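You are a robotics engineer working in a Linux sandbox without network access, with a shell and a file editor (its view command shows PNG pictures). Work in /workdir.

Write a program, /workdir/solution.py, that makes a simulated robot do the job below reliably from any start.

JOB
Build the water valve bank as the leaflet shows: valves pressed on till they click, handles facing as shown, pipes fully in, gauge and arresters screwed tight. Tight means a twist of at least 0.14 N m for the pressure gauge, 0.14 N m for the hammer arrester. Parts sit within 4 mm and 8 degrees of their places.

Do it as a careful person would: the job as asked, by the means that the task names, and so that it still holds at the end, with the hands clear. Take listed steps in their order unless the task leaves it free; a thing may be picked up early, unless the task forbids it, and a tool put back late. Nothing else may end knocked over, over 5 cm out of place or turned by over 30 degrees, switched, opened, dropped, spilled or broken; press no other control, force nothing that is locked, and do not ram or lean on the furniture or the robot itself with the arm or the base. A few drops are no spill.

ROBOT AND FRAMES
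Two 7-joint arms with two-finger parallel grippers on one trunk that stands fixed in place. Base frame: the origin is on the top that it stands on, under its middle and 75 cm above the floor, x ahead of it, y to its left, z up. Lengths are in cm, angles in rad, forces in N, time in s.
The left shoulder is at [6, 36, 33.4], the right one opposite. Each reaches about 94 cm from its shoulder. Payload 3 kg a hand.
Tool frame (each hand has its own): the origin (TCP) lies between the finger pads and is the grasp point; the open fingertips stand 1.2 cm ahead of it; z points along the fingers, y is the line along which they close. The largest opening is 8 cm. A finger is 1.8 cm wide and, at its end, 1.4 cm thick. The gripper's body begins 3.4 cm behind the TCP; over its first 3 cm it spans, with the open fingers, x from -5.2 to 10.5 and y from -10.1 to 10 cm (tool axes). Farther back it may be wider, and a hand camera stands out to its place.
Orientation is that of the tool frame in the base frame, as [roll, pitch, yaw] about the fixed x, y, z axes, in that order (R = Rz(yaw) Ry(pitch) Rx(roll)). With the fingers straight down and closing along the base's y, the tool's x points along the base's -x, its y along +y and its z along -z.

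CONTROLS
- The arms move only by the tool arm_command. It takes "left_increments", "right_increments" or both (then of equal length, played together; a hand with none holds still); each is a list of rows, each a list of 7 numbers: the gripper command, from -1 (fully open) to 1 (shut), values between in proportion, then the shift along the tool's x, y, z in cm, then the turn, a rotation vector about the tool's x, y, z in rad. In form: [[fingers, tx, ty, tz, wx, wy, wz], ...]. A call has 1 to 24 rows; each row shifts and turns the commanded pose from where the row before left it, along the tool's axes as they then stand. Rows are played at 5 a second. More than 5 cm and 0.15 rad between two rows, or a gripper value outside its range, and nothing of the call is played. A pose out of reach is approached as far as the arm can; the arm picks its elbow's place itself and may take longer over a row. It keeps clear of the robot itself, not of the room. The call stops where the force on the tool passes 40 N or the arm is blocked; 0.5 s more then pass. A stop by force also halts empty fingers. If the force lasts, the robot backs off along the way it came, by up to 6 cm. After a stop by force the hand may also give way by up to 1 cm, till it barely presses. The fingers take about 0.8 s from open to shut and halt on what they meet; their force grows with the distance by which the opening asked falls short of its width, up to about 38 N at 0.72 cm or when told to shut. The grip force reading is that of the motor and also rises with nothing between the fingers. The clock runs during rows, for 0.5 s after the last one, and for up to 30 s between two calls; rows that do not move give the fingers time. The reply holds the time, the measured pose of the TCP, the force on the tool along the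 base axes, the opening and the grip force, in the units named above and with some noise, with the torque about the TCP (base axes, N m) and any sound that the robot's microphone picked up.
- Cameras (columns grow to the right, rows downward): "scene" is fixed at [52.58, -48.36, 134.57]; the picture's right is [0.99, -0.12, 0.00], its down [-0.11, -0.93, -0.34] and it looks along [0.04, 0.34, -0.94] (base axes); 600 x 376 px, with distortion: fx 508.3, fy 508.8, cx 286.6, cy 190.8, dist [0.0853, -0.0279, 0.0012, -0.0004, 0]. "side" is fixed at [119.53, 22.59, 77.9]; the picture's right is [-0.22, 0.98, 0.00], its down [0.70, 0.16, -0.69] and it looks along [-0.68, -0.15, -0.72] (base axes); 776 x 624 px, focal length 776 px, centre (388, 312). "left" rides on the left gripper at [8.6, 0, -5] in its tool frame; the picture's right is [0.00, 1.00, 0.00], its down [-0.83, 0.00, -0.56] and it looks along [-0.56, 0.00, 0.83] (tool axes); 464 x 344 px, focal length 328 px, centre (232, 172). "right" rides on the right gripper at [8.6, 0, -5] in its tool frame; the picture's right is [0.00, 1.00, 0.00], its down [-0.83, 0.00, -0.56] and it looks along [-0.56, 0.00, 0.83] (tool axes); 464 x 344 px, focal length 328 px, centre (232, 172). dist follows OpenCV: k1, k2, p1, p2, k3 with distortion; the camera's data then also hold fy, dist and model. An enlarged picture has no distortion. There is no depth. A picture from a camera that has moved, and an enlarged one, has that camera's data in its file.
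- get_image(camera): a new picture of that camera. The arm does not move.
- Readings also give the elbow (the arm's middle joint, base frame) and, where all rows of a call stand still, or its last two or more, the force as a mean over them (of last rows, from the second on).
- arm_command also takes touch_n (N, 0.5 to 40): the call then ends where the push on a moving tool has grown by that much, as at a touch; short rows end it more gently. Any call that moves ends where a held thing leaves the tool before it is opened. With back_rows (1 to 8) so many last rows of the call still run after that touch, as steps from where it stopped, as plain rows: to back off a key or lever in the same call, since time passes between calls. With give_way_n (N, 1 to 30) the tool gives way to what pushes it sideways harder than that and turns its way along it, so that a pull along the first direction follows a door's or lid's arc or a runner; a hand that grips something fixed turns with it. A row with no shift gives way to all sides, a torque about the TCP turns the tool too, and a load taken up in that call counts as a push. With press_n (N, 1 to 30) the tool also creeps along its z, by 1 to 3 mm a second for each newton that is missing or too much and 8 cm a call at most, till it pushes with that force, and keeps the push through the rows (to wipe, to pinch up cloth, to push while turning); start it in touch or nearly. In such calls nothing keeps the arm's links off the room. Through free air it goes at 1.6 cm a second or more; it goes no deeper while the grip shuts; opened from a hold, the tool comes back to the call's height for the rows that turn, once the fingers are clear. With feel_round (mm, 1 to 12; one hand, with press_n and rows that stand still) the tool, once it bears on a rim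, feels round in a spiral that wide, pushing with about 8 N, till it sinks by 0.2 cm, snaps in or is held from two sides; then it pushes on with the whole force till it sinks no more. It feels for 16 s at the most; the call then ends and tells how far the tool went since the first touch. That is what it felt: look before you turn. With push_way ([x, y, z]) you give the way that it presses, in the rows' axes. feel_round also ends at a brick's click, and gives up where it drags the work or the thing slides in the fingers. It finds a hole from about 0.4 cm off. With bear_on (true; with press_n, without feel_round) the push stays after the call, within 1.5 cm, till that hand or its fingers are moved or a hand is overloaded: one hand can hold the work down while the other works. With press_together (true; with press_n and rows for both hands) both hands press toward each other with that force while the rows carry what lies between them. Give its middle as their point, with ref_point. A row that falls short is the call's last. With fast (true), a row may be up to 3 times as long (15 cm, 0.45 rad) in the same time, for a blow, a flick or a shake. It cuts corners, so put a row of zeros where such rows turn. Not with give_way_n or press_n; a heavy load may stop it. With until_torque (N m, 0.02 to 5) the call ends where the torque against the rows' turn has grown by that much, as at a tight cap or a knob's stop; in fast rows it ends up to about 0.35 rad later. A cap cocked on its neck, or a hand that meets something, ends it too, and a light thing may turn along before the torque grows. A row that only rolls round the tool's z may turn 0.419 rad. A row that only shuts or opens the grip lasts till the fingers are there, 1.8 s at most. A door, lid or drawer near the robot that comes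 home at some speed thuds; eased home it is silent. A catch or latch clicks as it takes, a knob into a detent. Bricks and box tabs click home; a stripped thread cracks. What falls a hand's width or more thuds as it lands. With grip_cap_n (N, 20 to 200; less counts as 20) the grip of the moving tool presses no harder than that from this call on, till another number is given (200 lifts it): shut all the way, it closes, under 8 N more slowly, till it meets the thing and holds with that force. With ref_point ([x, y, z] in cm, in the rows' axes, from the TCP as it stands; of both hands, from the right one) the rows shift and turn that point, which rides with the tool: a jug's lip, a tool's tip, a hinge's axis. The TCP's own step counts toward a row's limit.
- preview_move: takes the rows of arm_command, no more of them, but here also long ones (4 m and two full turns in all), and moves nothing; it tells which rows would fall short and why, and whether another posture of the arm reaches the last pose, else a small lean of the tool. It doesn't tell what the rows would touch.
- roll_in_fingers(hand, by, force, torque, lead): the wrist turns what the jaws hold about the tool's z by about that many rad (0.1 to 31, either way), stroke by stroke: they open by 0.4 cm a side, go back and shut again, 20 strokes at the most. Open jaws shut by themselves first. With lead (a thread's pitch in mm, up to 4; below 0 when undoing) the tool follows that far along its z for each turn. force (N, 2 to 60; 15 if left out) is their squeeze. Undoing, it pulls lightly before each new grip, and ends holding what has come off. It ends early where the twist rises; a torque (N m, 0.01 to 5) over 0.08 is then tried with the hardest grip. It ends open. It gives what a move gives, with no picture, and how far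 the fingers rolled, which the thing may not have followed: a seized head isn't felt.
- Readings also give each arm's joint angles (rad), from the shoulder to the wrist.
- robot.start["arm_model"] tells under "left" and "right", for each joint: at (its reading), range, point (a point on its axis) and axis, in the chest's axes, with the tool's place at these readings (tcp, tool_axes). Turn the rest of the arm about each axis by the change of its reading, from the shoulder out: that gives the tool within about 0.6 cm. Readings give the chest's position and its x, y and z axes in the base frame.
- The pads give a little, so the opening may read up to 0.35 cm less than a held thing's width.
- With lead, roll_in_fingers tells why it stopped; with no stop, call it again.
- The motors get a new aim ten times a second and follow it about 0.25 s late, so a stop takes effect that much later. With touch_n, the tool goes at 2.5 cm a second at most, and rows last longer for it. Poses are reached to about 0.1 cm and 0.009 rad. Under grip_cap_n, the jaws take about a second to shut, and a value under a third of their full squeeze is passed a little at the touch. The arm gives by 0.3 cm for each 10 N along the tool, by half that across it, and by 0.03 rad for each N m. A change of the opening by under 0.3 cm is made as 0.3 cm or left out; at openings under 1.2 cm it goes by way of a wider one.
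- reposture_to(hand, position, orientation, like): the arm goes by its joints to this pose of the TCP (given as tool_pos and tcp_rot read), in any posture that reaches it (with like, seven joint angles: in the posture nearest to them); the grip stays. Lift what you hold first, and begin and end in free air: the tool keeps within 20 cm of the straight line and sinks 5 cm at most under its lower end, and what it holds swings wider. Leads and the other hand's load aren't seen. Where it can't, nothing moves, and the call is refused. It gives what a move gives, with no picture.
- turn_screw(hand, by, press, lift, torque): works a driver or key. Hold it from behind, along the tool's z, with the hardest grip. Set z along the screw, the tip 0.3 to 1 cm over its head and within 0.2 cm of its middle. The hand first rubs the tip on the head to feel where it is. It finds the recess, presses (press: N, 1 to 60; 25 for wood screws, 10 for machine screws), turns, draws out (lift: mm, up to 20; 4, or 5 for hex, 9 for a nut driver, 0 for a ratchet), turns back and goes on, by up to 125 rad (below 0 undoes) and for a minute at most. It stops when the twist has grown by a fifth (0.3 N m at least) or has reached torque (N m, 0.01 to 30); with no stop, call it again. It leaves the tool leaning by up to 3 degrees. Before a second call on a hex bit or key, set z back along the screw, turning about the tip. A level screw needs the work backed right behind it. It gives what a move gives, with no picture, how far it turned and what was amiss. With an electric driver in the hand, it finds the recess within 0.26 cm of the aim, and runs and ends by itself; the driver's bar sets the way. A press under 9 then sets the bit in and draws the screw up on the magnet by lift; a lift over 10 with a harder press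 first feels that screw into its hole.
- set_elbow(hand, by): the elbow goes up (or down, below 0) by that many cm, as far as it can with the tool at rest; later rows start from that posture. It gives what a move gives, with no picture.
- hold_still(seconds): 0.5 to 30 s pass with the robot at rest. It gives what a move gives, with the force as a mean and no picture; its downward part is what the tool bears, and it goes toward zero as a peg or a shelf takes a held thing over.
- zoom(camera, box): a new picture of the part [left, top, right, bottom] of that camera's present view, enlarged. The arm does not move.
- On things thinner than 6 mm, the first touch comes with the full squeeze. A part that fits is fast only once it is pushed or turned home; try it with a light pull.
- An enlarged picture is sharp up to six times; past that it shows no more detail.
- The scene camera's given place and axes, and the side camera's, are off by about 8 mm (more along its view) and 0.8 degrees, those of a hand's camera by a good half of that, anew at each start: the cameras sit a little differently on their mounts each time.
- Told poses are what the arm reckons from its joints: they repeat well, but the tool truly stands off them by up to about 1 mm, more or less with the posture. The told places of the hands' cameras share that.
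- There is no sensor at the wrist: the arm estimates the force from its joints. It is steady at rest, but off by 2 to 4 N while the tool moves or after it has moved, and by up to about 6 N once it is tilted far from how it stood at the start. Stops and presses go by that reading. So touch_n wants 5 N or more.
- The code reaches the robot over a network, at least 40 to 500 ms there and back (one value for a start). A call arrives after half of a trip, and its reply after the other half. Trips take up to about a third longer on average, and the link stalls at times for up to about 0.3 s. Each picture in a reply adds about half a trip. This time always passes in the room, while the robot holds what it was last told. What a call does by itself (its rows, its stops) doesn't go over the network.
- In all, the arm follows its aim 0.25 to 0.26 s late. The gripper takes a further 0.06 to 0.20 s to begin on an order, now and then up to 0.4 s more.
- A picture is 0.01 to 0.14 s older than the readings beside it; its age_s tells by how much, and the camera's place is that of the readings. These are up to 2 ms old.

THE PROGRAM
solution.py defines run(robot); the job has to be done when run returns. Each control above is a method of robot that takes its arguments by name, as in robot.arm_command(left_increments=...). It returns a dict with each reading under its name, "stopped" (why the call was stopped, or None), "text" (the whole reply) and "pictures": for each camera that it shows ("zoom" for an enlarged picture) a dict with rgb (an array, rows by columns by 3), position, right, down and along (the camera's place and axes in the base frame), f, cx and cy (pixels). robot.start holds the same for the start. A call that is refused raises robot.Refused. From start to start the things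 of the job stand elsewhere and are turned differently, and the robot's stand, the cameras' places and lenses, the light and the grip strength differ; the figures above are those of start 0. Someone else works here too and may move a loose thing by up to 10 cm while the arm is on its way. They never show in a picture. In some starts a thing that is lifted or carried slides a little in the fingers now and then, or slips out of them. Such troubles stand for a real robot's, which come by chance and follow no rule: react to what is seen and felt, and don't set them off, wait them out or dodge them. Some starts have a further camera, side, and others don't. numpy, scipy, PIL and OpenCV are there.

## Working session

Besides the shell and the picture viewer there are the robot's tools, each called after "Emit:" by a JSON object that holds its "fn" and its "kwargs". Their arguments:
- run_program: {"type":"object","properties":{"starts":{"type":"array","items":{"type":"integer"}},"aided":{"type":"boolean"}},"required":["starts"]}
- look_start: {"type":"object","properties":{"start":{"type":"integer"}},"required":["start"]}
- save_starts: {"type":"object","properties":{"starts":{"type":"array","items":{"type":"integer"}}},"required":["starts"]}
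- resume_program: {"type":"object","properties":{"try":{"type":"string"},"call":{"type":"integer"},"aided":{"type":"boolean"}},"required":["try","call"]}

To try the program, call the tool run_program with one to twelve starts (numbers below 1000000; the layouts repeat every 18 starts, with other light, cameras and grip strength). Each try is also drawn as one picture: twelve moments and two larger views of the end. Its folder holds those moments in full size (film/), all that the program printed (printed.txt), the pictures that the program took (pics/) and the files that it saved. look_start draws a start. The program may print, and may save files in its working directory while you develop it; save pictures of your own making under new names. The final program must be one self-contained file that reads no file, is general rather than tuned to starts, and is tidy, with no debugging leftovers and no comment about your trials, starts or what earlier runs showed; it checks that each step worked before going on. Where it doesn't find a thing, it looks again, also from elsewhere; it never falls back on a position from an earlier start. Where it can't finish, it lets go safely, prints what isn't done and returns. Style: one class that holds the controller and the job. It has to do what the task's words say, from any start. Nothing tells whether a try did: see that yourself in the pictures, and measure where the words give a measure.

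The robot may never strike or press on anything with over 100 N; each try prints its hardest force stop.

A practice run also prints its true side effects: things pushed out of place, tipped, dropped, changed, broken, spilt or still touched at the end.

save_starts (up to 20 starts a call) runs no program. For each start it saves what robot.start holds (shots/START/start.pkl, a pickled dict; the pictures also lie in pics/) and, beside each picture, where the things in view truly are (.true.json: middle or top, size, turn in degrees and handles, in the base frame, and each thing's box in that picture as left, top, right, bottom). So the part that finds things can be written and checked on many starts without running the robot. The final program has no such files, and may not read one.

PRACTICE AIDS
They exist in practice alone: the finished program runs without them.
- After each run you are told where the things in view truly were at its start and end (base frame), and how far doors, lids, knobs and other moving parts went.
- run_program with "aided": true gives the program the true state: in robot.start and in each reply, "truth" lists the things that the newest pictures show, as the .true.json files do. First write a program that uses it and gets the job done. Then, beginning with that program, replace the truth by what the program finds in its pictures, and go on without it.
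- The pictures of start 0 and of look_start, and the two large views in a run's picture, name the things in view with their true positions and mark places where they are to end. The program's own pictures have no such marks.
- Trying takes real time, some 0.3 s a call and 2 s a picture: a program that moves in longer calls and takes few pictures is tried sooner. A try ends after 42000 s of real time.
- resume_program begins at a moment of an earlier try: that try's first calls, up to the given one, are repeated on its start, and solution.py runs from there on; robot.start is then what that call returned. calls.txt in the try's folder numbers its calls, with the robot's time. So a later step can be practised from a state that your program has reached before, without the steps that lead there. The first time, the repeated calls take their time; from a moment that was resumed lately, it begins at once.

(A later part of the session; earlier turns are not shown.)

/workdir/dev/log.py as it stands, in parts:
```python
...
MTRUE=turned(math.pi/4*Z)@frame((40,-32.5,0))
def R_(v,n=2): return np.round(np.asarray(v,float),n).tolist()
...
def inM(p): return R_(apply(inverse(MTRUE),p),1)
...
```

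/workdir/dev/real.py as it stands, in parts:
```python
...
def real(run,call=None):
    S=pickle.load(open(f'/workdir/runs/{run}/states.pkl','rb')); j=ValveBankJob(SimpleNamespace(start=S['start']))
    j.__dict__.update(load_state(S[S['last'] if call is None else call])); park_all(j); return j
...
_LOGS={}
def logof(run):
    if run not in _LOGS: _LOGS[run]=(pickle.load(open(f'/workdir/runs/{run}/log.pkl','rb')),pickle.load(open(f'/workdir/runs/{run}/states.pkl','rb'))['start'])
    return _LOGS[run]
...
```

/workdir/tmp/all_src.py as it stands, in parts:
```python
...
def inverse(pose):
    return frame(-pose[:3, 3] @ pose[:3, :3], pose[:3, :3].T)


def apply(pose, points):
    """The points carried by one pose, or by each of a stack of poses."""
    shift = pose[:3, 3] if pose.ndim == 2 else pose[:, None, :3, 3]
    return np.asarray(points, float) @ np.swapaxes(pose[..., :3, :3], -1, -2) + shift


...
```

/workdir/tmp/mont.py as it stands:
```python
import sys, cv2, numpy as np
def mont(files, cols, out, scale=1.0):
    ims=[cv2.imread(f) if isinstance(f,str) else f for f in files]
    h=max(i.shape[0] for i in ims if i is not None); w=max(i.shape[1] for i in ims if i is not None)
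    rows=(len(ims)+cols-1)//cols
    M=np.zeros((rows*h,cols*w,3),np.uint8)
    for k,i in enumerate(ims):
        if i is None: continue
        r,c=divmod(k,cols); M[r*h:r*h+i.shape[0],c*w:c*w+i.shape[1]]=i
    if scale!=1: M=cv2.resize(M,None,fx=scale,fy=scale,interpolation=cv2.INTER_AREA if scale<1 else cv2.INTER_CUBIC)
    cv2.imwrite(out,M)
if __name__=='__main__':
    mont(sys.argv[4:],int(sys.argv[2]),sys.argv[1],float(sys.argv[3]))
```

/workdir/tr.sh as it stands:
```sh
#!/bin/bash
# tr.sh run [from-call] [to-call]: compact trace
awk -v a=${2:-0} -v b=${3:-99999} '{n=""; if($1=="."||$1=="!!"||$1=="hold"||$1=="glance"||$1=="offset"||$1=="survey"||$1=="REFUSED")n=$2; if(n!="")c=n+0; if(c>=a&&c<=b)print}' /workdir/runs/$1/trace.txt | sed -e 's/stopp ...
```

Emit:
{"fn": "run_program", "kwargs": {"starts": [199,201,203,205,208,211], "aided": true}}

```text
start 199: the program ran to its end; ended at 1844 s after 845 calls; force stops 0; side effects: none; picture: runs/024_start199/film.png
truly, at the start (base frame, cm): blue pipe middle [73.0, 15.4, 5.9], turned 45.0 degrees; blue pipe middle [80.0, 22.5, 5.9], turned 45.0 degrees; blue pipe middle [72.7, 22.8, 5.9], turned 45.0 degrees; blue pipe middle [76.5, 19.0, 5.9], turned 45.0 degrees; red pipe middle [69.2, 19.2, 5.9], turned 45.0 degrees; red pipe middle [76.2, 26.3, 5.9], turned 45.0 degrees; red pipe middle [81.5, 27.7, 5.9], turned 45.0 degrees; blue valve middle [28.0, -26.1, 2.1], turned 33.0 degrees; blue valve middle [32.6, -6.0, 2.0], turned -39.0 degrees; blue valve middle [16.9, -3.1, 1.8], turned 101.0 degrees; blue valve middle [18.9, -17.2, 2.0], turned 2.0 degrees; red valve middle [23.4, -12.5, 2.0], turned -38.0 degrees; red valve middle [47.2, -16.4, 1.4], turned -40.0 degrees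; red valve middle [24.9, -2.8, 2.0], turned -63.0 degrees; pressure gauge middle [78.3, 33.4, 3.3], turned -165.0 degrees; hammer arrester middle [64.5, 23.5, 5.8], turned 45.0 degrees
truly, at the end (base frame, cm): blue pipe middle [45.1, -7.5, 15.3], turned 2.0 degrees; blue pipe middle [52.7, 0.3, 15.3], turned -30.0 degrees; blue pipe middle [56.8, 4.2, 15.2], turned 0.0 degrees; blue pipe middle [48.9, -3.6, 15.2], turned -64.0 degrees; red pipe middle [42.4, 2.9, 15.2], turned -117.0 degrees; red pipe middle [38.5, -1.0, 15.2], turned -171.0 degrees; red pipe middle [46.3, 6.8, 15.2], turned -1.0 degrees; blue valve middle [57.2, 3.7, 9.5], turned 44.0 degrees; blue valve middle [45.6, -8.0, 9.5], turned -133.0 degrees; blue valve middle [53.3, -0.2, 9.5], turned -135.0 degrees; blue valve middle [49.3, -4.2, 9.5], turned 28.0 degrees; red valve middle [42.9, 2.3, 9.5], turned 42.0 degrees; red valve middle [39.1, -1.5, 9.5], turned 45.0 degrees; red valve middle [46.8, 6.3, 9.5], turned 45.0 degrees; pressure gauge middle [51.7, 12.3, 8.9], turned 76.0 degrees; hammer arrester middle [63.9, 11.5, 11.4], turned 90.0 degrees
troubles 2 ['75 fetch/pick the left hand missed the gauge fit 0.18', '119 survey/peer/travel the left arm cannot reach there fit 0.59']
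The valve bank is built.
cpu 447 {'survey': 209, 'plan_pick': 86, 'pick': 43, 'set_on': 44}

start 201: the program ran to its end; ended at 1522 s after 744 calls; force stops 0; side effects: none; picture: runs/024_start201/film.png
truly, at the start (base frame, cm): blue pipe middle [73.0, 15.4, 5.9], turned 45.0 degrees; blue pipe middle [80.0, 22.5, 5.9], turned 45.0 degrees; blue pipe middle [72.7, 22.8, 5.9], turned 45.0 degrees; blue pipe middle [76.5, 19.0, 5.9], turned 45.0 degrees; red pipe middle [69.1, 19.3, 5.9], turned 45.0 degrees; red pipe middle [76.2, 26.3, 5.9], turned 45.0 degrees; red pipe middle [81.4, 27.8, 5.9], turned 45.0 degrees; blue valve middle [38.6, -22.2, 2.0], turned 169.0 degrees; blue valve middle [36.4, 11.8, 2.0], turned 63.0 degrees; blue valve middle [28.3, -21.9, 2.0], turned 105.0 degrees; blue valve middle [18.1, -15.4, 2.0], turned 97.0 degrees; red valve middle [32.7, -11.9, 2.1], turned 44.0 degrees; red valve middle [50.2, -14.0, 1.7], turned -96.0 degrees; red valve middle [23.9, -0.9, 2.0], turned 64.0 degrees; pressure gauge middle [72.0, 39.0, 3.3], turned -143.0 degrees; hammer arrester middle [64.5, 23.5, 5.8], turned 45.0 degrees
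truly, at the end (base frame, cm): blue pipe middle [49.1, -3.5, 15.2], turned -6.0 degrees; blue pipe middle [53.0, 0.3, 15.3], turned -30.0 degrees; blue pipe middle [56.9, 4.2, 15.3], turned 0.0 degrees; blue pipe middle [45.2, -7.4, 15.2], turned 60.0 degrees; red pipe middle [38.6, -0.8, 15.3], turned -23.0 degrees; red pipe middle [46.5, 6.9, 15.3], turned 0.0 degrees; red pipe middle [42.6, 3.0, 15.2], turned 0.0 degrees; blue valve middle [49.6, -4.1, 9.5], turned 42.0 degrees; blue valve middle [45.7, -7.9, 9.5], turned 43.0 degrees; blue valve middle [57.4, 3.7, 9.5], turned -134.0 degrees; blue valve middle [53.5, -0.2, 9.5], turned -135.0 degrees; red valve middle [47.0, 6.4, 9.5], turned -135.0 degrees; red valve middle [43.1, 2.5, 9.5], turned 41.0 degrees; red valve middle [39.2, -1.4, 9.5], turned -134.0 degrees; pressure gauge middle [52.0, 12.3, 8.9], turned -83.0 degrees; hammer arrester middle [64.1, 11.4, 11.4], turned 90.0 degrees
troubles 0 []
The valve bank is built.
cpu 209 {'set_on': 44}

start 203: the program ran to its end; ended at 290 s after 132 calls; force stops 0; side effects: none; picture: runs/024_start203/film.png
truly, at the start (base frame, cm): blue pipe middle [73.0, 15.4, 5.9], turned 45.0 degrees; blue pipe middle [80.0, 22.5, 5.9], turned 45.0 degrees; blue pipe middle [72.7, 22.8, 5.9], turned 45.0 degrees; blue pipe middle [76.5, 19.0, 5.9], turned 45.0 degrees; red pipe middle [69.2, 19.2, 5.9], turned 45.0 degrees; red pipe middle [76.2, 26.3, 5.9], turned 45.0 degrees; red pipe middle [81.5, 27.7, 5.9], turned 45.0 degrees; blue valve middle [17.2, -11.7, 2.0], turned -75.0 degrees; blue valve middle [40.8, 17.9, 2.0], turned 148.0 degrees; blue valve middle [30.4, -28.4, 2.0], turned -113.0 degrees; blue valve middle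 [21.3, -17.7, 2.0], turned -72.0 degrees; red valve middle [25.7, -10.9, 2.0], turned -172.0 degrees; red valve middle [43.1, -16.3, 2.0], turned 129.0 degrees; red valve middle [19.9, -1.6, 2.0], turned -139.0 degrees; pressure gauge middle [73.4, 39.6, 3.3], turned -38.0 degrees; hammer arrester middle [64.5, 23.5, 5.8], turned 45.0 degrees
truly, at the end (base frame, cm): blue pipe middle [73.0, 15.4, 5.9], turned 45.0 degrees; blue pipe middle [80.0, 22.5, 5.9], turned 45.0 degrees; blue pipe middle [72.7, 22.8, 5.9], turned 45.0 degrees; blue pipe middle [76.5, 19.0, 5.9], turned 45.0 degrees; red pipe middle [69.2, 19.2, 5.9], turned 45.0 degrees; red pipe middle [76.2, 26.3, 5.9], turned 45.0 degrees; red pipe middle [81.5, 27.7, 5.9], turned 45.0 degrees; blue valve middle [17.2, -11.7, 2.0], turned -75.0 degrees; blue valve middle [40.8, 17.9, 2.0], turned 148.0 degrees; blue valve middle [30.4, -28.4, 2.0], turned -113.0 degrees; blue valve middle [21.3, -17.7, 2.0], turned -72.0 degrees; red valve middle [25.7, -10.9, 2.0], turned -172.0 degrees; red valve middle [43.1, -16.3, 2.0], turned 129.0 degrees; red valve middle [19.9, -1.6, 2.0], turned -139.0 degrees; pressure gauge middle [73.4, 39.6, 3.3], turned -38.0 degrees; hammer arrester middle [64.5, 23.5, 5.8], turned 45.0 degrees
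troubles 4 ['66 fetch no gauge could be taken fit 0.64', '88 fetch no gauge could be taken fit 0.66', '110 fetch no gauge could be taken fit 0.67']
ValueError: dev abort
cpu 143 {'survey': 105}

start 205: the program ran to its end; ended at 1821 s after 888 calls; force stops 0; side effects: none; picture: runs/024_start205/film.png
truly, at the start (base frame, cm): blue pipe middle [73.0, 15.4, 5.9], turned 45.0 degrees; blue pipe middle [80.0, 22.5, 5.9], turned 45.0 degrees; blue pipe middle [72.7, 22.8, 5.9], turned 45.0 degrees; blue pipe middle [76.5, 19.0, 5.9], turned 45.0 degrees; red pipe middle [69.1, 19.3, 5.9], turned 45.0 degrees; red pipe middle [76.2, 26.3, 5.9], turned 45.0 degrees; red pipe middle [81.4, 27.8, 5.9], turned 45.0 degrees; blue valve middle [30.0, -28.7, 2.0], turned -124.0 degrees; blue valve middle [28.9, 1.7, 2.0], turned 84.0 degrees; blue valve middle [39.9, -23.3, 1.8], turned -13.0 degrees; blue valve middle [16.7, -15.6, 2.0], turned -53.0 degrees; red valve middle [22.0, -8.2, 2.0], turned -51.0 degrees; red valve middle [43.6, -19.4, 1.8], turned -57.0 degrees; red valve middle [21.7, -1.1, 2.0], turned 135.0 degrees; pressure gauge middle [61.7, 33.9, 3.3], turned -54.0 degrees; hammer arrester middle [64.5, 23.5, 5.8], turned 45.0 degrees
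truly, at the end (base frame, cm): blue pipe middle [56.7, 4.3, 15.2], turned -67.0 degrees; blue pipe middle [52.8, 0.4, 15.3], turned -30.0 degrees; blue pipe middle [49.0, -3.6, 15.2], turned 30.0 degrees; blue pipe middle [45.1, -7.4, 15.2], turned 31.0 degrees; red pipe middle [46.4, 6.9, 15.2], turned 107.0 degrees; red pipe middle [38.6, -0.9, 15.2], turned -14.0 degrees; red pipe middle [42.4, 3.0, 15.3], turned 0.0 degrees; blue valve middle [53.3, -0.1, 9.5], turned -136.0 degrees; blue valve middle [49.5, -4.0, 9.5], turned 45.0 degrees; blue valve middle [45.6, -7.9, 9.5], turned 46.0 degrees; blue valve middle [57.2, 3.8, 9.5], turned 44.0 degrees; red valve middle [46.8, 6.4, 9.5], turned 45.0 degrees; red valve middle [39.1, -1.4, 9.5], turned 46.0 degrees; red valve middle [42.9, 2.5, 9.5], turned -134.0 degrees; pressure gauge middle [51.7, 12.4, 8.9], turned -39.0 degrees; hammer arrester middle [63.9, 11.6, 11.4], turned 90.0 degrees
troubles 4 ['85 peer/travel the left arm cannot reach there fit 0.59', '441 fetch/pick/check_hold the blue valve is not in the left hand as it should be fit 0.17', '614 fetch/pick/check_hold the red pipe is not in the left hand as it should be fit 0.2']
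The valve bank is built.
cpu 340 {'survey': 92, 'plan_pick': 113}

start 208: the program ran to its end; ended at 1813 s after 879 calls; force stops 2, the hardest at 47 N; side effects: none; picture: runs/024_start208/film.png
truly, at the start (base frame, cm): blue pipe middle [73.0, 15.4, 5.9], turned 45.0 degrees; blue pipe middle [80.0, 22.5, 5.9], turned 45.0 degrees; blue pipe middle [72.7, 22.8, 5.9], turned 45.0 degrees; blue pipe middle [76.5, 19.0, 5.9], turned 45.0 degrees; red pipe middle [69.2, 19.2, 5.9], turned 45.0 degrees; red pipe middle [76.2, 26.3, 5.9], turned 45.0 degrees; red pipe middle [81.5, 27.7, 5.9], turned 45.0 degrees; blue valve middle [24.0, -12.9, 2.0], turned 14.0 degrees; blue valve middle [25.3, 3.0, 2.0], turned 47.0 degrees; blue valve middle [40.0, -23.7, 1.8], turned -23.0 degrees; blue valve middle [32.2, -30.9, 1.4], turned -47.0 degrees; red valve middle [15.8, -7.9, 2.0], turned 141.0 degrees; red valve middle [36.8, -10.7, 2.1], turned 147.0 degrees; red valve middle [21.7, -2.1, 2.0], turned 83.0 degrees; pressure gauge middle [67.0, 40.8, 3.3], turned 127.0 degrees; hammer arrester middle [64.5, 23.5, 5.8], turned 45.0 degrees
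truly, at the end (base frame, cm): blue pipe middle [56.8, 4.4, 15.3], turned -65.0 degrees; blue pipe middle [53.1, 0.5, 15.2], turned -30.0 degrees; blue pipe middle [45.2, -7.3, 15.2], turned 60.0 degrees; blue pipe middle [49.1, -3.4, 15.3], turned -64.0 degrees; red pipe middle [46.4, 6.9, 15.3], turned -116.0 degrees; red pipe middle [42.5, 3.1, 15.3], turned 30.0 degrees; red pipe middle [38.7, -0.9, 15.2], turned 0.0 degrees; blue valve middle [53.5, -0.1, 9.5], turned 45.0 degrees; blue valve middle [49.6, -3.9, 9.5], turned -135.0 degrees; blue valve middle [45.7, -7.9, 9.5], turned 45.0 degrees; blue valve middle [57.3, 3.9, 9.5], turned -136.0 degrees; red valve middle [47.0, 6.5, 9.5], turned -133.0 degrees; red valve middle [43.1, 2.5, 9.5], turned -135.0 degrees; red valve middle [39.2, -1.4, 9.5], turned 42.0 degrees; pressure gauge middle [51.8, 12.4, 8.9], turned 171.0 degrees; hammer arrester middle [57.5, 18.1, 11.4], turned 30.0 degrees
troubles 2 ['465 fetch/pick/check_hold the blue valve is not in the left hand as it should be fit 0.04', '612 set_on the blue valve cannot be seated the way it is held fit 0.95']
The valve bank is built.
cpu 254 {'survey': 53, 'plan_pick': 65, 'pick': 43}

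start 211: the program ran to its end; ended at 1397 s after 703 calls; force stops 0; side effects: none; picture: runs/024_start211/film.png
truly, at the start (base frame, cm): blue pipe middle [73.0, 15.4, 5.9], turned 45.0 degrees; blue pipe middle [80.0, 22.5, 5.9], turned 45.0 degrees; blue pipe middle [72.7, 22.8, 5.9], turned 45.0 degrees; blue pipe middle [76.5, 19.0, 5.9], turned 45.0 degrees; red pipe middle [69.1, 19.3, 5.9], turned 45.0 degrees; red pipe middle [76.2, 26.3, 5.9], turned 45.0 degrees; red pipe middle [81.4, 27.8, 5.9], turned 45.0 degrees; blue valve middle [32.8, -28.4, 2.0], turned -179.0 degrees; blue valve middle [31.7, 8.0, 2.0], turned -161.0 degrees; blue valve middle [39.8, -18.6, 2.0], turned -75.0 degrees; blue valve middle [23.9, -11.9, 2.0], turned -20.0 degrees; red valve middle [20.0, -19.1, 2.0], turned 157.0 degrees; red valve middle [29.5, -3.2, 2.0], turned -83.0 degrees; red valve middle [26.8, -7.1, 3.9], turned 39.0 degrees; pressure gauge middle [70.1, 40.8, 3.3], turned 159.0 degrees; hammer arrester middle [64.5, 23.5, 5.8], turned 45.0 degrees
truly, at the end (base frame, cm): blue pipe middle [56.7, 4.2, 15.2], turned -62.0 degrees; blue pipe middle [45.1, -7.4, 15.3], turned 30.0 degrees; blue pipe middle [48.9, -3.5, 15.3], turned 30.0 degrees; blue pipe middle [52.7, 0.4, 15.3], turned -30.0 degrees; red pipe middle [46.2, 6.9, 15.2], turned -116.0 degrees; red pipe middle [42.3, 2.9, 15.3], turned 1.0 degrees; red pipe middle [38.5, -1.1, 15.2], turned 0.0 degrees; blue valve middle [45.6, -7.9, 9.5], turned -133.0 degrees; blue valve middle [53.3, -0.1, 9.5], turned -134.0 degrees; blue valve middle [49.4, -4.0, 9.5], turned -133.0 degrees; blue valve middle [57.2, 3.8, 9.5], turned 44.0 degrees; red valve middle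 [46.7, 6.3, 9.5], turned 45.0 degrees; red valve middle [42.9, 2.5, 9.5], turned -134.0 degrees; red valve middle [39.0, -1.5, 9.5], turned 46.0 degrees; pressure gauge middle [51.6, 12.4, 8.9], turned 144.0 degrees; hammer arrester middle [63.8, 11.6, 11.4], turned 91.0 degrees
troubles 0 []
The valve bank is built.
cpu 214 {'survey': 55, 'aim': 41, 'set_on': 46}
```

```bash
cd /workdir; for s in 199 203 205 208; do echo "--- $s"; grep -E "!!|survey|leant|would meet|force" runs/024_start$s/trace.txt | cut -c1-250; done; cat tmp/q3.py
```

```text
--- 199
  survey 66 missing [] [] 36s
   !! 75 fetch/pick the left hand missed the gauge fit 0.18
   !! 119 survey/peer/travel the left arm cannot reach there fit 0.59
  survey 145 missing [] [] 173s
    . 159 t388 put_down arm_ l {'touch_n': 6} p[53.36, 25.92, 8.57] F[-0.4, -1.3, 1.1] Tz-0.01 w1.5  ["stopped in row 13 (left hand): the force on the tool changed by as much as was asked; the commanded pose now lies on the row's line, as far along a
    . 199 t461 set_on arm_ r {'touch_n': 6} p[51.64, 12.35, 10.9] F[0.6, 1.5, -2.2] Tz0.06 w4.99  ["stopped in row 5 (right hand): the force on the tool changed by as much as was asked; the commanded pose now lies on the row's line, as far along as t
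    . 236 t620 set_on arm_ l {'touch_n': 6} p[57.09, 18.11, 15.13] F[-0.5, -0.6, 2.5] Tz-0.08 w2.37  ["stopped in row 7 (left hand): the force on the tool changed by as much as was asked; the commanded pose now lies on the row's line, as far along as
    . 271 t754 set_on arm_ l {'touch_n': 6} p[63.56, 11.65, 15.0] F[-3.1, -0.4, 1.0] Tz0.0 w2.37  ["stopped in row 6 (left hand): the force on the tool changed by as much as was asked; the commanded pose now lies on the row's line, as far along as th
    . 323 t922 set_on arm_ l {'touch_n': 6} p[38.45, -1.04, 13.18] F[-0.8, -0.9, -0.9] Tz0.01 w2.67  ["stopped in row 8 (left hand): the force on the tool changed by as much as was asked; the commanded pose now lies on the row's line, as far along as
    . 366 t994 set_on arm_ r {'touch_n': 6} p[42.22, 2.85, 13.41] F[-0.4, -0.2, -0.5] Tz0.12 w2.55  ["stopped in row 7 (right hand): the force on the tool changed by as much as was asked; the commanded pose now lies on the row's line, as far along as
    . 413 t1072 set_on arm_ r {'touch_n': 6} p[46.18, 6.75, 13.01] F[-0.3, 1.3, -1.0] Tz0.01 w2.58  ["stopped in row 9 (right hand): the force on the tool changed by as much as was asked; the commanded pose now lies on the row's line, as far along as
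    . 481 t1218 put_down arm_ l {'touch_n': 6} p[59.1, 31.48, 2.37] F[-0.9, -0.7, 2.7] Tz0.01 w6.0  ["stopped in row 12 (left hand): the force on the tool changed by as much as was asked; the commanded pose now lies on the row's line, as far along as
    . 520 t1285 set_on arm_ r {'touch_n': 6} p[48.85, -3.59, 13.04] F[0.3, 0.4, 1.3] Tz0.01 w2.58  ["stopped in row 9 (right hand): the force on the tool changed by as much as was asked; the commanded pose now lies on the row's line, as far along as 
    . 614 t1462 set_on arm_ r {'touch_n': 6} p[56.63, 4.26, 13.02] F[0.6, 2.0, -2.2] Tz0.19 w2.65  ["stopped in row 9 (right hand): the force on the tool changed by as much as was asked; the commanded pose now lies on the row's line, as far along as 
--- 203
  survey 66 missing [] [('gg', [-5.8, 28.3, 4.3], 0.64)] 76s
   !! 66 fetch no gauge could be taken fit 0.64
  survey 88 missing [] [('aa', [28.0, 3.6, 5.7], 0.75), ('gg', [-5.8, 28.3, 4.2], 0.66)] 11s
   !! 88 fetch no gauge could be taken fit 0.66
  survey 110 missing [] [('aa', [22.2, 3.7, 5.7], 0.74), ('aa', [28.0, 3.6, 5.7], 0.74), ('gg', [-5.8, 28.3, 4.2], 0.67)] 10s
   !! 110 fetch no gauge could be taken fit 0.67
  survey 132 missing [] [('aa', [22.2, 3.7, 5.7], 0.74), ('aa', [28.0, 3.6, 5.7], 0.73), ('gg', [-5.7, 28.3, 4.1], 0.66)] 8s
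   !! 132 fetch no gauge could be taken fit 0.66
--- 205
   !! 85 peer/travel the left arm cannot reach there fit 0.59
  survey 87 missing [] [('gg', [27.6, 12.9, 3.3], 0.72), ('bv', [-28.7, -11.7, 2.3], 0.65)] 72s
    . 107 t212 set_on arm_ l {'touch_n': 6} p[51.73, 12.37, 10.89] F[-1.5, -1.3, 0.1] Tz0.14 w4.92  ["stopped in row 6 (left hand): the force on the tool changed by as much as was asked; the commanded pose now lies on the row's line, as far along as 
    . 142 t349 set_on arm_ l {'touch_n': 6} p[57.17, 18.18, 14.96] F[-0.2, -2.3, -2.1] Tz-0.14 w2.37  ["stopped in row 7 (left hand): the force on the tool changed by as much as was asked; the commanded pose now lies on the row's line, as far along a
    . 177 t480 set_on arm_ l {'touch_n': 6} p[63.71, 11.66, 15.07] F[-1.4, -1.3, -0.1] Tz-0.08 w2.37  ["stopped in row 7 (left hand): the force on the tool changed by as much as was asked; the commanded pose now lies on the row's line, as far along a
    . 229 t644 set_on arm_ r {'touch_n': 6} p[38.4, -0.82, 12.57] F[0.8, 1.4, -3.0] Tz-0.01 w2.65  ["stopped in row 9 (right hand): the force on the tool changed by as much as was asked; the commanded pose now lies on the row's line, as far along as 
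    . 325 t808 set_on arm_ r {'touch_n': 6} p[46.14, 6.98, 13.18] F[-0.4, -0.6, 2.1] Tz-0.03 w2.67  ["stopped in row 8 (right hand): the force on the tool changed by as much as was asked; the commanded pose now lies on the row's line, as far along as
    . 373 t885 set_on arm_ r {'touch_n': 6} p[45.03, -7.34, 12.89] F[3.7, 1.1, -2.8] Tz-0.17 w2.58  ["stopped in row 9 (right hand): the force on the tool changed by as much as was asked; the commanded pose now lies on the row's line, as far along as
    . 419 t962 set_on arm_ r {'touch_n': 6} p[48.8, -3.41, 12.97] F[-0.3, 0.6, -2.7] Tz-0.01 w2.55  ["stopped in row 9 (right hand): the force on the tool changed by as much as was asked; the commanded pose now lies on the row's line, as far along as
   !! 441 fetch/pick/check_hold the blue valve is not in the left hand as it should be fit 0.17
  survey 468 missing [] [] 9s
    . 530 t1168 put_down arm_ l {'touch_n': 6} p[16.23, -12.38, 2.81] F[-0.7, -1.1, 1.6] Tz-0.01 w4.05  ["stopped in row 15 (left hand): the force on the tool changed by as much as was asked; the commanded pose now lies on the row's line, as far alon
    . 591 t1352 set_on arm_ r {'touch_n': 6} p[56.45, 4.59, 12.91] F[-1.2, 0.6, -2.5] Tz-0.01 w2.58  ["stopped in row 9 (right hand): the force on the tool changed by as much as was asked; the commanded pose now lies on the row's line, as far along a
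   !! 614 fetch/pick/check_hold the red pipe is not in the left hand as it should be fit 0.2
  survey 640 missing [] [] 6s
    . 690 t1508 set_on arm_ l {'touch_n': 6} p[42.56, 3.1, 17.91] F[-0.4, -0.7, 0.7] Tz0.01 w1.5  ["stopped in row 11 (left hand): the force on the tool changed by as much as was asked; the commanded pose now lies on the row's line, as far along as t
   !! 710 fetch/pick/check_hold the red pipe is not in the left hand as it should be fit 0.51
  survey 736 missing [] [] 5s
--- 208
  survey 66 missing [] [] 36s
    . 86 t169 set_on arm_ l {'touch_n': 6} p[51.76, 12.13, 10.82] F[-2.6, -0.7, 0.6] Tz-0.03 w4.95  ["stopped in row 6 (left hand): the force on the tool changed by as much as was asked; the commanded pose now lies on the row's line, as far along as 
    . 121 t306 set_on arm_ l {'touch_n': 6} p[57.24, 17.89, 15.05] F[-0.8, 1.1, 0.7] Tz-0.1 w2.38  ["stopped in row 7 (left hand): the force on the tool changed by as much as was asked; the commanded pose now lies on the row's line, as far along as t
    . 156 t451 set_on arm_ l {'touch_n': 6} p[63.92, 11.44, 15.14] F[-0.7, -0.8, 2.2] Tz0.09 w2.38  ["stopped in row 7 (left hand): the force on the tool changed by as much as was asked; the commanded pose now lies on the row's line, as far along as 
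    . 193 t609 put_down arm_ l {'touch_n': 6} p[57.78, 31.34, 3.09] F[-2.1, -0.8, 0.7] Tz-0.01 w4.12  ["stopped in row 10 (left hand): the force on the tool changed by as much as was asked; the commanded pose now lies on the row's line, as far along 
    . 232 t676 set_on arm_ r {'touch_n': 6} p[38.4, -1.04, 13.04] F[0.9, 1.2, -4.1] Tz0.05 w2.57  ["stopped in row 8 (right hand): the force on the tool changed by as much as was asked; the commanded pose now lies on the row's line, as far along as t
    . 235 t681 press_home arm_ r {'press_n': 30} p[38.48, -0.96, 11.42] F[0.2, -1.0, 0.0] Tz0.14 w2.57  ['stopped in row 7 (right hand): the force on the tool passed its limit at 47 N (the readings are from after the stop); the commanded pose is now 
    . 308 t822 put_down arm_ l {'touch_n': 6} p[57.86, 31.23, 3.02] F[-1.2, -0.4, 2.4] Tz0.21 w4.12  ["stopped in row 10 (left hand): the force on the tool changed by as much as was asked; the commanded pose now lies on the row's line, as far along a
    . 356 t899 press_home arm_ r {'press_n': 30} p[46.31, 6.9, 11.97] F[1.2, 2.0, 0.1] Tz0.06 w2.57  ['stopped in row 3 (right hand): the force on the tool passed its limit at 40 N (the readings are from after the stop); the commanded pose is now the
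    . 402 t982 set_on arm_ r {'touch_n': 6} p[45.03, -7.49, 13.07] F[1.1, 2.3, -4.3] Tz0.0 w2.54  ["stopped in row 9 (right hand): the force on the tool changed by as much as was asked; the commanded pose now lies on the row's line, as far along as t
   !! 465 fetch/pick/check_hold the blue valve is not in the left hand as it should be fit 0.04
  survey 492 missing [] [] 12s
    . 528 t1202 set_on arm_ r {'touch_n': 6} p[52.79, 0.35, 13.08] F[0.9, 1.1, -2.1] Tz0.14 w2.57  ["stopped in row 8 (right hand): the force on the tool changed by as much as was asked; the commanded pose now lies on the row's line, as far along as 
    . 561 t1276 put_down arm_ l {'touch_n': 6} p[61.92, 34.13, 2.64] F[-1.0, 0.2, 1.3] Tz0.16 w6.01  ["stopped in row 14 (left hand): the force on the tool changed by as much as was asked; the commanded pose now lies on the row's line, as far along a
    . 582 t1322 put_down arm_ l {'touch_n': 6} p[58.93, 31.43, 2.66] F[-1.2, -1.2, 1.0] Tz0.05 w6.01  ["stopped in row 13 (left hand): the force on the tool changed by as much as was asked; the commanded pose now lies on the row's line, as far along 
   !! 612 set_on the blue valve cannot be seated the way it is held fit 0.95
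    . 617 t1388 put_down arm_ r {'touch_n': 6} p[27.26, -1.86, 6.45] F[2.5, 2.9, -1.6] Tz0.0 w2.54  ["stopped in row 11 (right hand): the force on the tool changed by as much as was asked; the commanded pose now lies on the row's line, as far along a
  survey 644 missing [] [] 4s
exec(open('/workdir/dev/real.py').read())
for run in ('021_start100','021_start186','021_start189','021_start0'):
    L,_=logof(run); last={}
    for e in L:
        for t in e['truth'] or []:
            if 'valve' in t['name'] and abs(t['centre'][2]-9.5)<.15:
                p=apply(inverse(MTRUE),t['centre']); key=(int(round((p[0]+13.55)/5.52))+1,'R' if p[1]>0 else 'B'); y=(t['yaw']-45+90)%180-90
                if key not in last or abs(y-last[key][-1][1])>1: last.setdefault(key,[]).append((e['n'],y))
    print(run,last)
```

```bash
cd /workdir && W=220 ./tr.sh 024_start203 | head -30;  W=220 ./tr.sh 024_start199 60 135 | head -40
```

```text
  bank [-0.05,0.15,-0.0] -0.0032 {scene: True,right: [0.3,0.11,-0.89],left: [-0.27,0.19,-0.65],side: True} leaflet [-4.8,26.6] True
  survey 66 missing [] [(gg,[-5.8,28.3,4.3],0.64)] 76s
== gauge on the HOT bar call 66 t120.6 cpu 92
  plan None 5.5s
  plan None 0.0s
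   !! 66 fetch no gauge could be taken fit 0.64
gauge on the HOT bar: no gauge could be taken
  survey 88 missing [] [(aa,[28.0,3.6,5.7],0.75),(gg,[-5.8,28.3,4.2],0.66)] 11s
  plan None 6.0s
  plan None 0.0s
   !! 88 fetch no gauge could be taken fit 0.66
gauge on the HOT bar: no gauge could be taken
  survey 110 missing [] [(aa,[22.2,3.7,5.7],0.74),(aa,[28.0,3.6,5.7],0.74),(gg,[-5.8,28.3,4.2],0.67)] 10s
  plan None 5.6s
  plan None 0.0s
   !! 110 fetch no gauge could be taken fit 0.67
gauge on the HOT bar: no gauge could be taken
  survey 132 missing [] [(aa,[22.2,3.7,5.7],0.74),(aa,[28.0,3.6,5.7],0.73),(gg,[-5.7,28.3,4.1],0.66)] 8s
  plan None 4.9s
  plan None 0.0s
   !! 132 fetch no gauge could be taken fit 0.66
Traceback (most recent call last):
  File "solution.py",line 1915,in g
    try: r=f(*a,**k)
           ~^^^^^^^^
  File "solution.py",line 1680,in fetch
    raise RuntimeError(f"no {seat.kind.name} could be taken")
RuntimeError: no gauge could be taken

During handling of the above exception,another exception occurred:
  survey 66 missing [] [] 36s
== gauge on the HOT bar call 66 t106.5 cpu 51
  plan (left,gauge,[39.1,0.9,3.3],use,0,w,5.0,np.float64(6.6),lean,0.0,cost,0.05) 0.8s
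  glance 69 True err[-0.1,0.17,0.04] y-165.0 t0/0 loose 17 of 17
  glance 71 True err[-0.12,0.14,0.04] y-165.0 t0/0 loose 17 of 17
   !! 75 fetch/pick the left hand missed the gauge fit 0.18
gauge on the HOT bar: the left hand missed the gauge
   !! 119 survey/peer/travel the left arm cannot reach there fit 0.59
```

```bash
cd /workdir && cat > tmp/q3.py <<'E'
exec(open('/workdir/dev/real.py').read())
for run in sorted(os.path.basename(p) for a in sys.argv[1:] for p in glob.glob(f'/workdir/runs/{a}*')):
    L,_=logof(run); last={}
    for e in L:
        for t in e['truth'] or []:
            if 'valve' in t['name'] and abs(t['centre'][2]-9.5)<.15:
                p=apply(inverse(MTRUE),t['centre']); key=str(int(round((p[0]+13.55)/5.52))+1)+('R' if p[1]>0 else 'B'); y=(t['yaw']-45+90)%180-90
                if key not in last or abs(y-last[key][-1][1])>1: last.setdefault(key,[]).append((e['n'],int(y)))
    print(run,last); _LOGS.clear()
E
python3 tmp/q3.py 024; W=200 ./tr.sh 024_start199 60 200 | cut -c1-200| head -50; sed -n 68,80p runs/024_start199/calls.txt | cut -c1-250
```

```text
024_start199 {'1R': [(325, 0)], '2R': [(368, -3)], '3R': [(415, 0)], '1B': [(459, 1)], '2B': [(522, -1), (778, -17)], '3B': [(565, 0)], '4B': [(616, -1)]}
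024_start201 {'1R': [(227, 1)], '2R': [(278, -4)], '3R': [(343, 0)], '1B': [(389, -2)], '2B': [(435, -3)], '3B': [(480, 0)], '4B': [(531, 1)]}
024_start203 {}
024_start205 {'1R': [(231, 5), (236, 1)], '2R': [(280, 1)], '3R': [(331, -1)], '1B': [(375, 1)], '2B': [(421, 0)], '3B': [(506, -1)], '4B': [(593, -1)]}
024_start208 {'1R': [(234, -3)], '2R': [(282, 0)], '3R': [(355, 1)], '1B': [(404, 0)], '2B': [(447, 0)], '3B': [(530, 0)], '4B': [(667, 0)]}
024_start211 {'1R': [(193, 1)], '2R': [(238, 1)], '3R': [(304, 0)], '1B': [(352, 2)], '2B': [(398, 1)], '3B': [(444, 1)], '4B': [(491, -1)]}
  survey 66 missing [] [] 36s
== gauge on the HOT bar call 66 t106.5 cpu 51
  plan (left,gauge,[39.1,0.9,3.3],use,0,w,5.0,np.float64(6.6),lean,0.0,cost,0.05) 0.8s
  glance 69 True err[-0.1,0.17,0.04] y-165.0 t0/0 loose 17 of 17
  glance 71 True err[-0.12,0.14,0.04] y-165.0 t0/0 loose 17 of 17
   !! 75 fetch/pick the left hand missed the gauge fit 0.18
gauge on the HOT bar: the left hand missed the gauge
   !! 119 survey/peer/travel the left arm cannot reach there fit 0.59
  survey 145 missing [] [] 173s
  plan None 5.1s
  plan (left,red pipe,[32.5,-2.7,5.9],use,0,w,1.5,np.float64(3.1),lean,0.0,cost,0.12) 1.3s
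  glance 148 True err[-0.05,0.09,-0.0] y45.0 t0/0 loose 17 of 17
  glance 150 True err[-0.08,-0.01,-0.0] y45.0 t0/0 loose 17 of 17
  hold 156 pick m[0.92,0.92,0.92,0.92,0.47] w1.5 tcp[0.09,-0.1,7.7] ax[-0.005,-0.002,-1.0] err[-0.05,0.1,-0.05] y45.0 t0/0
    . 159 t388 put_down arm_ l {touch_n: 6} p[53.36,25.92,8.57] F[-0.4,-1.3,1.1] Tz-0.01 w1.5  ["TOUCH row 13
  plan (left,gauge,[35.0,-0.2,3.3],use,1,w,2.2,np.float64(3.1),lean,0.52,cost,4.74) 2.6s
  glance 165 True err[-0.08,0.2,0.01] y101.0 t90/90 loose 17 of 17
  glance 167 True err[-0.04,0.18,0.01] y101.0 t90/90 loose 18 of 17
  hold 173 pick m[0.77,0.77,0.76,0.06,0.12] w2.14 tcp[0.1,0.33,0.64] ax[-1.0,-0.0,-0.007] err[-0.02,0.14,0.07] y101.0 t90/90
  meeting ([-30.0,1.5,11.1],-0.2,0.0) 5.2s
  hold 176 hand_over m[0.8,0.83,0.11,0.1,0.22] w2.14 tcp[0.21,0.25,0.71] ax[-1.0,0.0,0.006] err[-0.01,0.17,0.12] y91.0 t51/51
  hold 180 hand_over m[0.83,0.8,0.14,0.11,0.21] w2.14 tcp[0.23,0.29,0.69] ax[-1.0,0.0,-0.0] err[-0.02,0.06,0.11] y91.0 t51/51
  hold 187 hand_over m[0.7,0.7,0.14,0.18,0.18] w4.99 tcp[0.04,-0.04,3.83] ax[-0.003,-0.0,-1.0] err[-0.01,0.05,0.14] y91.0 t51/50
  hold 192 aim m[0.94] w4.99 tcp[0.06,0.03,3.81] ax[0.003,-0.004,-1.0] err[-0.0,0.05,0.06] y76.0 t0/0
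   aim m[0.98] part-seat [0.01,-0.02,7.6] bank [-0.1,0.07] -0.1 spin [-0.007,-0.0,-0.0]
  hold 195 aim m[0.92] w4.99 tcp[0.06,0.05,3.79] ax[0.002,-0.005,-1.0] err[-0.04,0.09,0.1] y76.0 t0/0
   aim m[0.97] part-seat [-0.03,-0.01,4.07] bank [-0.08,0.06] -0.1 spin [0.001,0.002,0.0]
  hold 197 aim m[0.93] w4.99 tcp[0.06,0.01,3.85] ax[0.002,-0.002,-1.0] err[-0.05,0.05,0.09] y76.0 t0/0
   aim m[0.97] part-seat [0.04,-0.03,2.43] bank [-0.09,0.05] -0.1 spin [0.001,-0.004,0.0]
    . 199 t461 set_on arm_ r {touch_n: 6} p[51.64,12.35,10.9] F[0.6,1.5,-2.2] Tz0.06 w4.99  ["TOUCH row 5
    . 200 t463 set_on arm_ r {press_n: 8} p[51.64,12.36,10.89] F[-2.9,-2.4,7.7] Tz0.06 w4.99  []
68 142.3 s arm_command
69 142.4 s get_image
70 145.8 s arm_command
71 145.9 s get_image
72 149.6 s arm_command
73 151.5 s arm_command
74 152.9 s arm_command
75 154.4 s arm_command
76 155.7 s arm_command
77 157.2 s arm_command
78 160.5 s reposture_to
79 160.7 s zoom
80 161.0 s zoom
```

```bash
cd /workdir && cat > tmp/r3.py <<'E'
exec(open('/workdir/dev/real.py').read())
L,_=logof('024_start199'); ims=[]
for e in L:
    if 60<=e['n']<=84:
        t=[t for t in e['truth'] if 'gauge' in t['name']]
        print(e['n'],e['cam'],e['tag'],e['st']['time'],t and (inM(t[0]['centre']),t[0]['yaw'],t[0]['tilt']),R_(e['st']['left_tool_pos']),e['st']['left_width'])
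        if e['n'] in(69,71,82,84): ims.append(cv2.resize(cv2.imdecode(e['pic']['rgb'],1)[:,:,::-1],(620,460)))
cv2.imwrite('tmp/a.png',np.vstack([np.hstack(ims[:2]),np.hstack(ims[2:4])]))
E
python3 tmp/r3.py; cat runs/024_start199/printed.txt | head
```

```text
60 left survey/peer 92.6 ([39.0, 0.8, 3.3], -165.0, 0) [61.39, 30.18, 25.32] 8.0
62 left survey/peer 95.4 ([39.0, 0.8, 3.3], -165.0, 0) [38.35, -10.26, 27.01] 8.0
64 left survey/peer 99.9 ([39.0, 0.8, 3.3], -165.0, 0) [23.77, -11.86, 28.94] 8.0
69 left mount/fetch/pick 142.3 ([39.0, 0.8, 3.3], -165.0, 0) [78.27, 33.53, 20.73] 6.6
71 left mount/fetch/pick 145.8 ([39.0, 0.8, 3.3], -165.0, 0) [78.24, 33.67, 11.69] 6.6
79 scene mount/survey 160.5 ([34.9, -0.2, 3.4], 101.0, 90) [35.93, 66.03, 40.0] 6.55
80 scene mount/survey 160.5 ([34.9, -0.2, 3.4], 101.0, 90) [35.93, 66.03, 40.0] 6.55
81 scene mount/survey 160.5 ([34.9, -0.2, 3.4], 101.0, 90) [35.93, 66.03, 40.0] 6.55
82 scene mount/survey 160.5 ([34.9, -0.2, 3.4], 101.0, 90) [35.93, 66.03, 40.0] 6.55
83 side mount/survey 160.5 ([34.9, -0.2, 3.4], 101.0, 90) [35.93, 66.03, 40.0] 6.55
84 side mount/survey 160.5 ([34.9, -0.2, 3.4], 101.0, 90) [35.93, 66.03, 40.0] 6.55
troubles 2 ['75 fetch/pick the left hand missed the gauge fit 0.18', '119 survey/peer/travel the left arm cannot reach there fit 0.59']
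The valve bank is built.
cpu 447 {'survey': 209, 'plan_pick': 86, 'pick': 43, 'set_on': 44}
```

View /workdir/tmp/a.png

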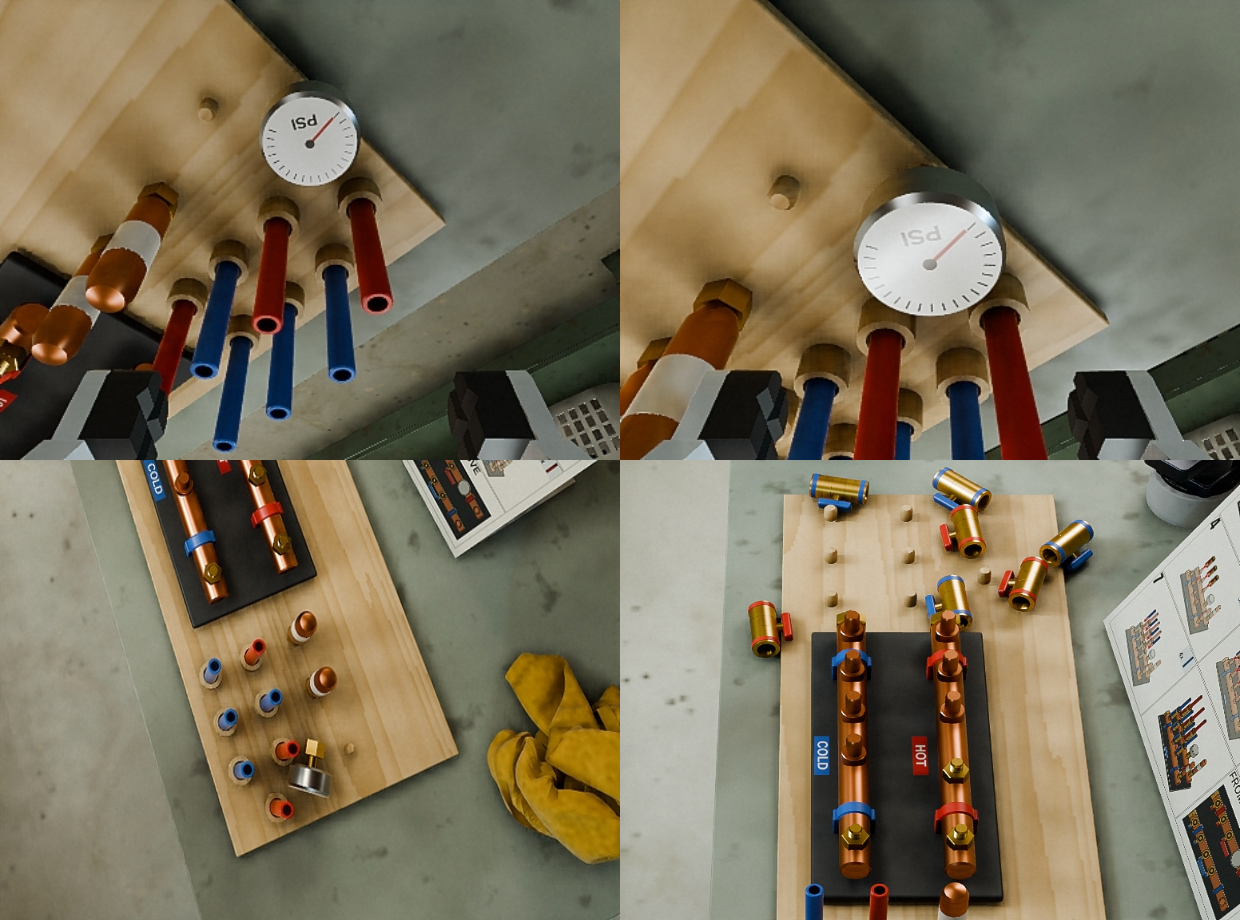

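```bash
cd /workdir && W=200 ./tr.sh 024_start199 755 790 | cut -c1-200; sed -n 765,782p runs/024_start199/calls.txt | tr '\n' ';'
```

```text
  offset 755 blue pipe at port 1 True m[0.84] 0.90 z0.0 spin0.0 err[-0.04,0.01,-0.1] y2.0 t0/0
== blue pipe at port 2 call 756 t1702.0 cpu 427
  plan (left,blue pipe,[27.5,-8.2,5.9],use,0,w,1.5,np.float64(3.1),lean,0.0,cost,0.16) 3.1s
  glance 759 True err[-0.1,-0.01,-0.0] y45.0 t0/0 loose 3 of 3
  glance 761 True err[-0.1,-0.05,-0.0] y45.0 t0/0 loose 3 of 3
  hold 767 pick m[0.97] w1.45 tcp[0.08,-0.05,7.64] ax[-0.005,-0.002,-1.0] err[-0.11,0.02,-0.07] y44.0 t0/0
  hold 769 aim m[1.0] w1.45 tcp[0.06,-0.01,7.62] ax[0.006,-0.002,-1.0] err[-0.03,0.1,0.02] y-61.0 t0/1
   aim m[0.83] part-seat [-0.21,0.05,13.03] bank [0.08,0.06] 0.2 spin [0.001,-0.013,0.0]
  hold 772 aim m[1.0] w1.45 tcp[0.05,0.04,7.55] ax[-0.004,-0.0,-1.0] err[0.04,0.05,0.03] y-61.0 t1/1
   aim m[0.84] part-seat [0.14,-0.01,5.33] bank [0.06,0.09] 0.1 spin [0.002,0.013,0.0]
  hold 774 aim m[1.0] w1.43 tcp[0.04,0.03,7.55] ax[-0.01,0.0,-1.0] err[0.03,0.06,0.06] y-62.0 t0/0
   aim m[0.83] part-seat [0.0,0.02,3.55] bank [0.07,0.07] 0.0 spin [-0.002,0.008,0.0]
    . 777 t1738 set_on arm_ l {press_n: 24} p[49.03,-3.73,17.8] F[-1.4,0.5,24.8] Tz0.05 w1.43  []
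  hold 778 aim m[0.9] w1.43 tcp[0.08,0.02,7.6] ax[0.003,0.002,-1.0] err[0.0,0.05,0.0] y-63.0 t1/1
   aim m[0.88] part-seat [0.03,-0.1,-0.03] bank [0.09,0.06] 0.2 spin [0.001,-0.012,0.0]
    . 779 t1741 press_home arm_ l {press_n: 30} p[49.1,-3.77,17.78] F[-2.6,1.4,29.2] Tz0.01 w1.43  []
    . 780 t1744 press_home arm_ l {press_n: 5} p[48.95,-3.63,17.8] F[2.1,-1.1,6.3] Tz0.01 w1.4  []
  offset 783 blue pipe at port 2 True m[0.85] 0.87 z0.0 spin-0.0 err[0.01,0.04,0.0] y-64.0 t0/0
== blue pipe at port 3 call 784 t1747.8 cpu 434
  plan (left,blue pipe,[32.5,-8.2,5.9],use,0,w,1.5,np.float64(3.1),lean,0.0,cost,0.01) 1.6s
  glance 787 True err[-0.06,0.03,-0.0] y45.0 t0/0 loose 2 of 2
  glance 789 True err[-0.08,0.0,-0.0] y45.0 t0/0 loose 2 of 2
765 1719.1 s arm_command;766 1720.6 s arm_command;767 1720.8 s get_image;768 1724.1 s reposture_to;769 1724.2 s get_image;770 1725.5 s arm_command;771 1729.3 s arm_command;772 1729.5 s get_image;773 1731.4 s arm_command;774 1731.6 s get_image;775 1733.1 s arm_command;776 1736.0 s arm_command;777 1738.2 s arm_command;778 1738.4 s get_image;779 1741.2 s arm_command;780 1743.5 s arm_command;781 1744.5 s arm_command;782 1745.8 s arm_command;
```

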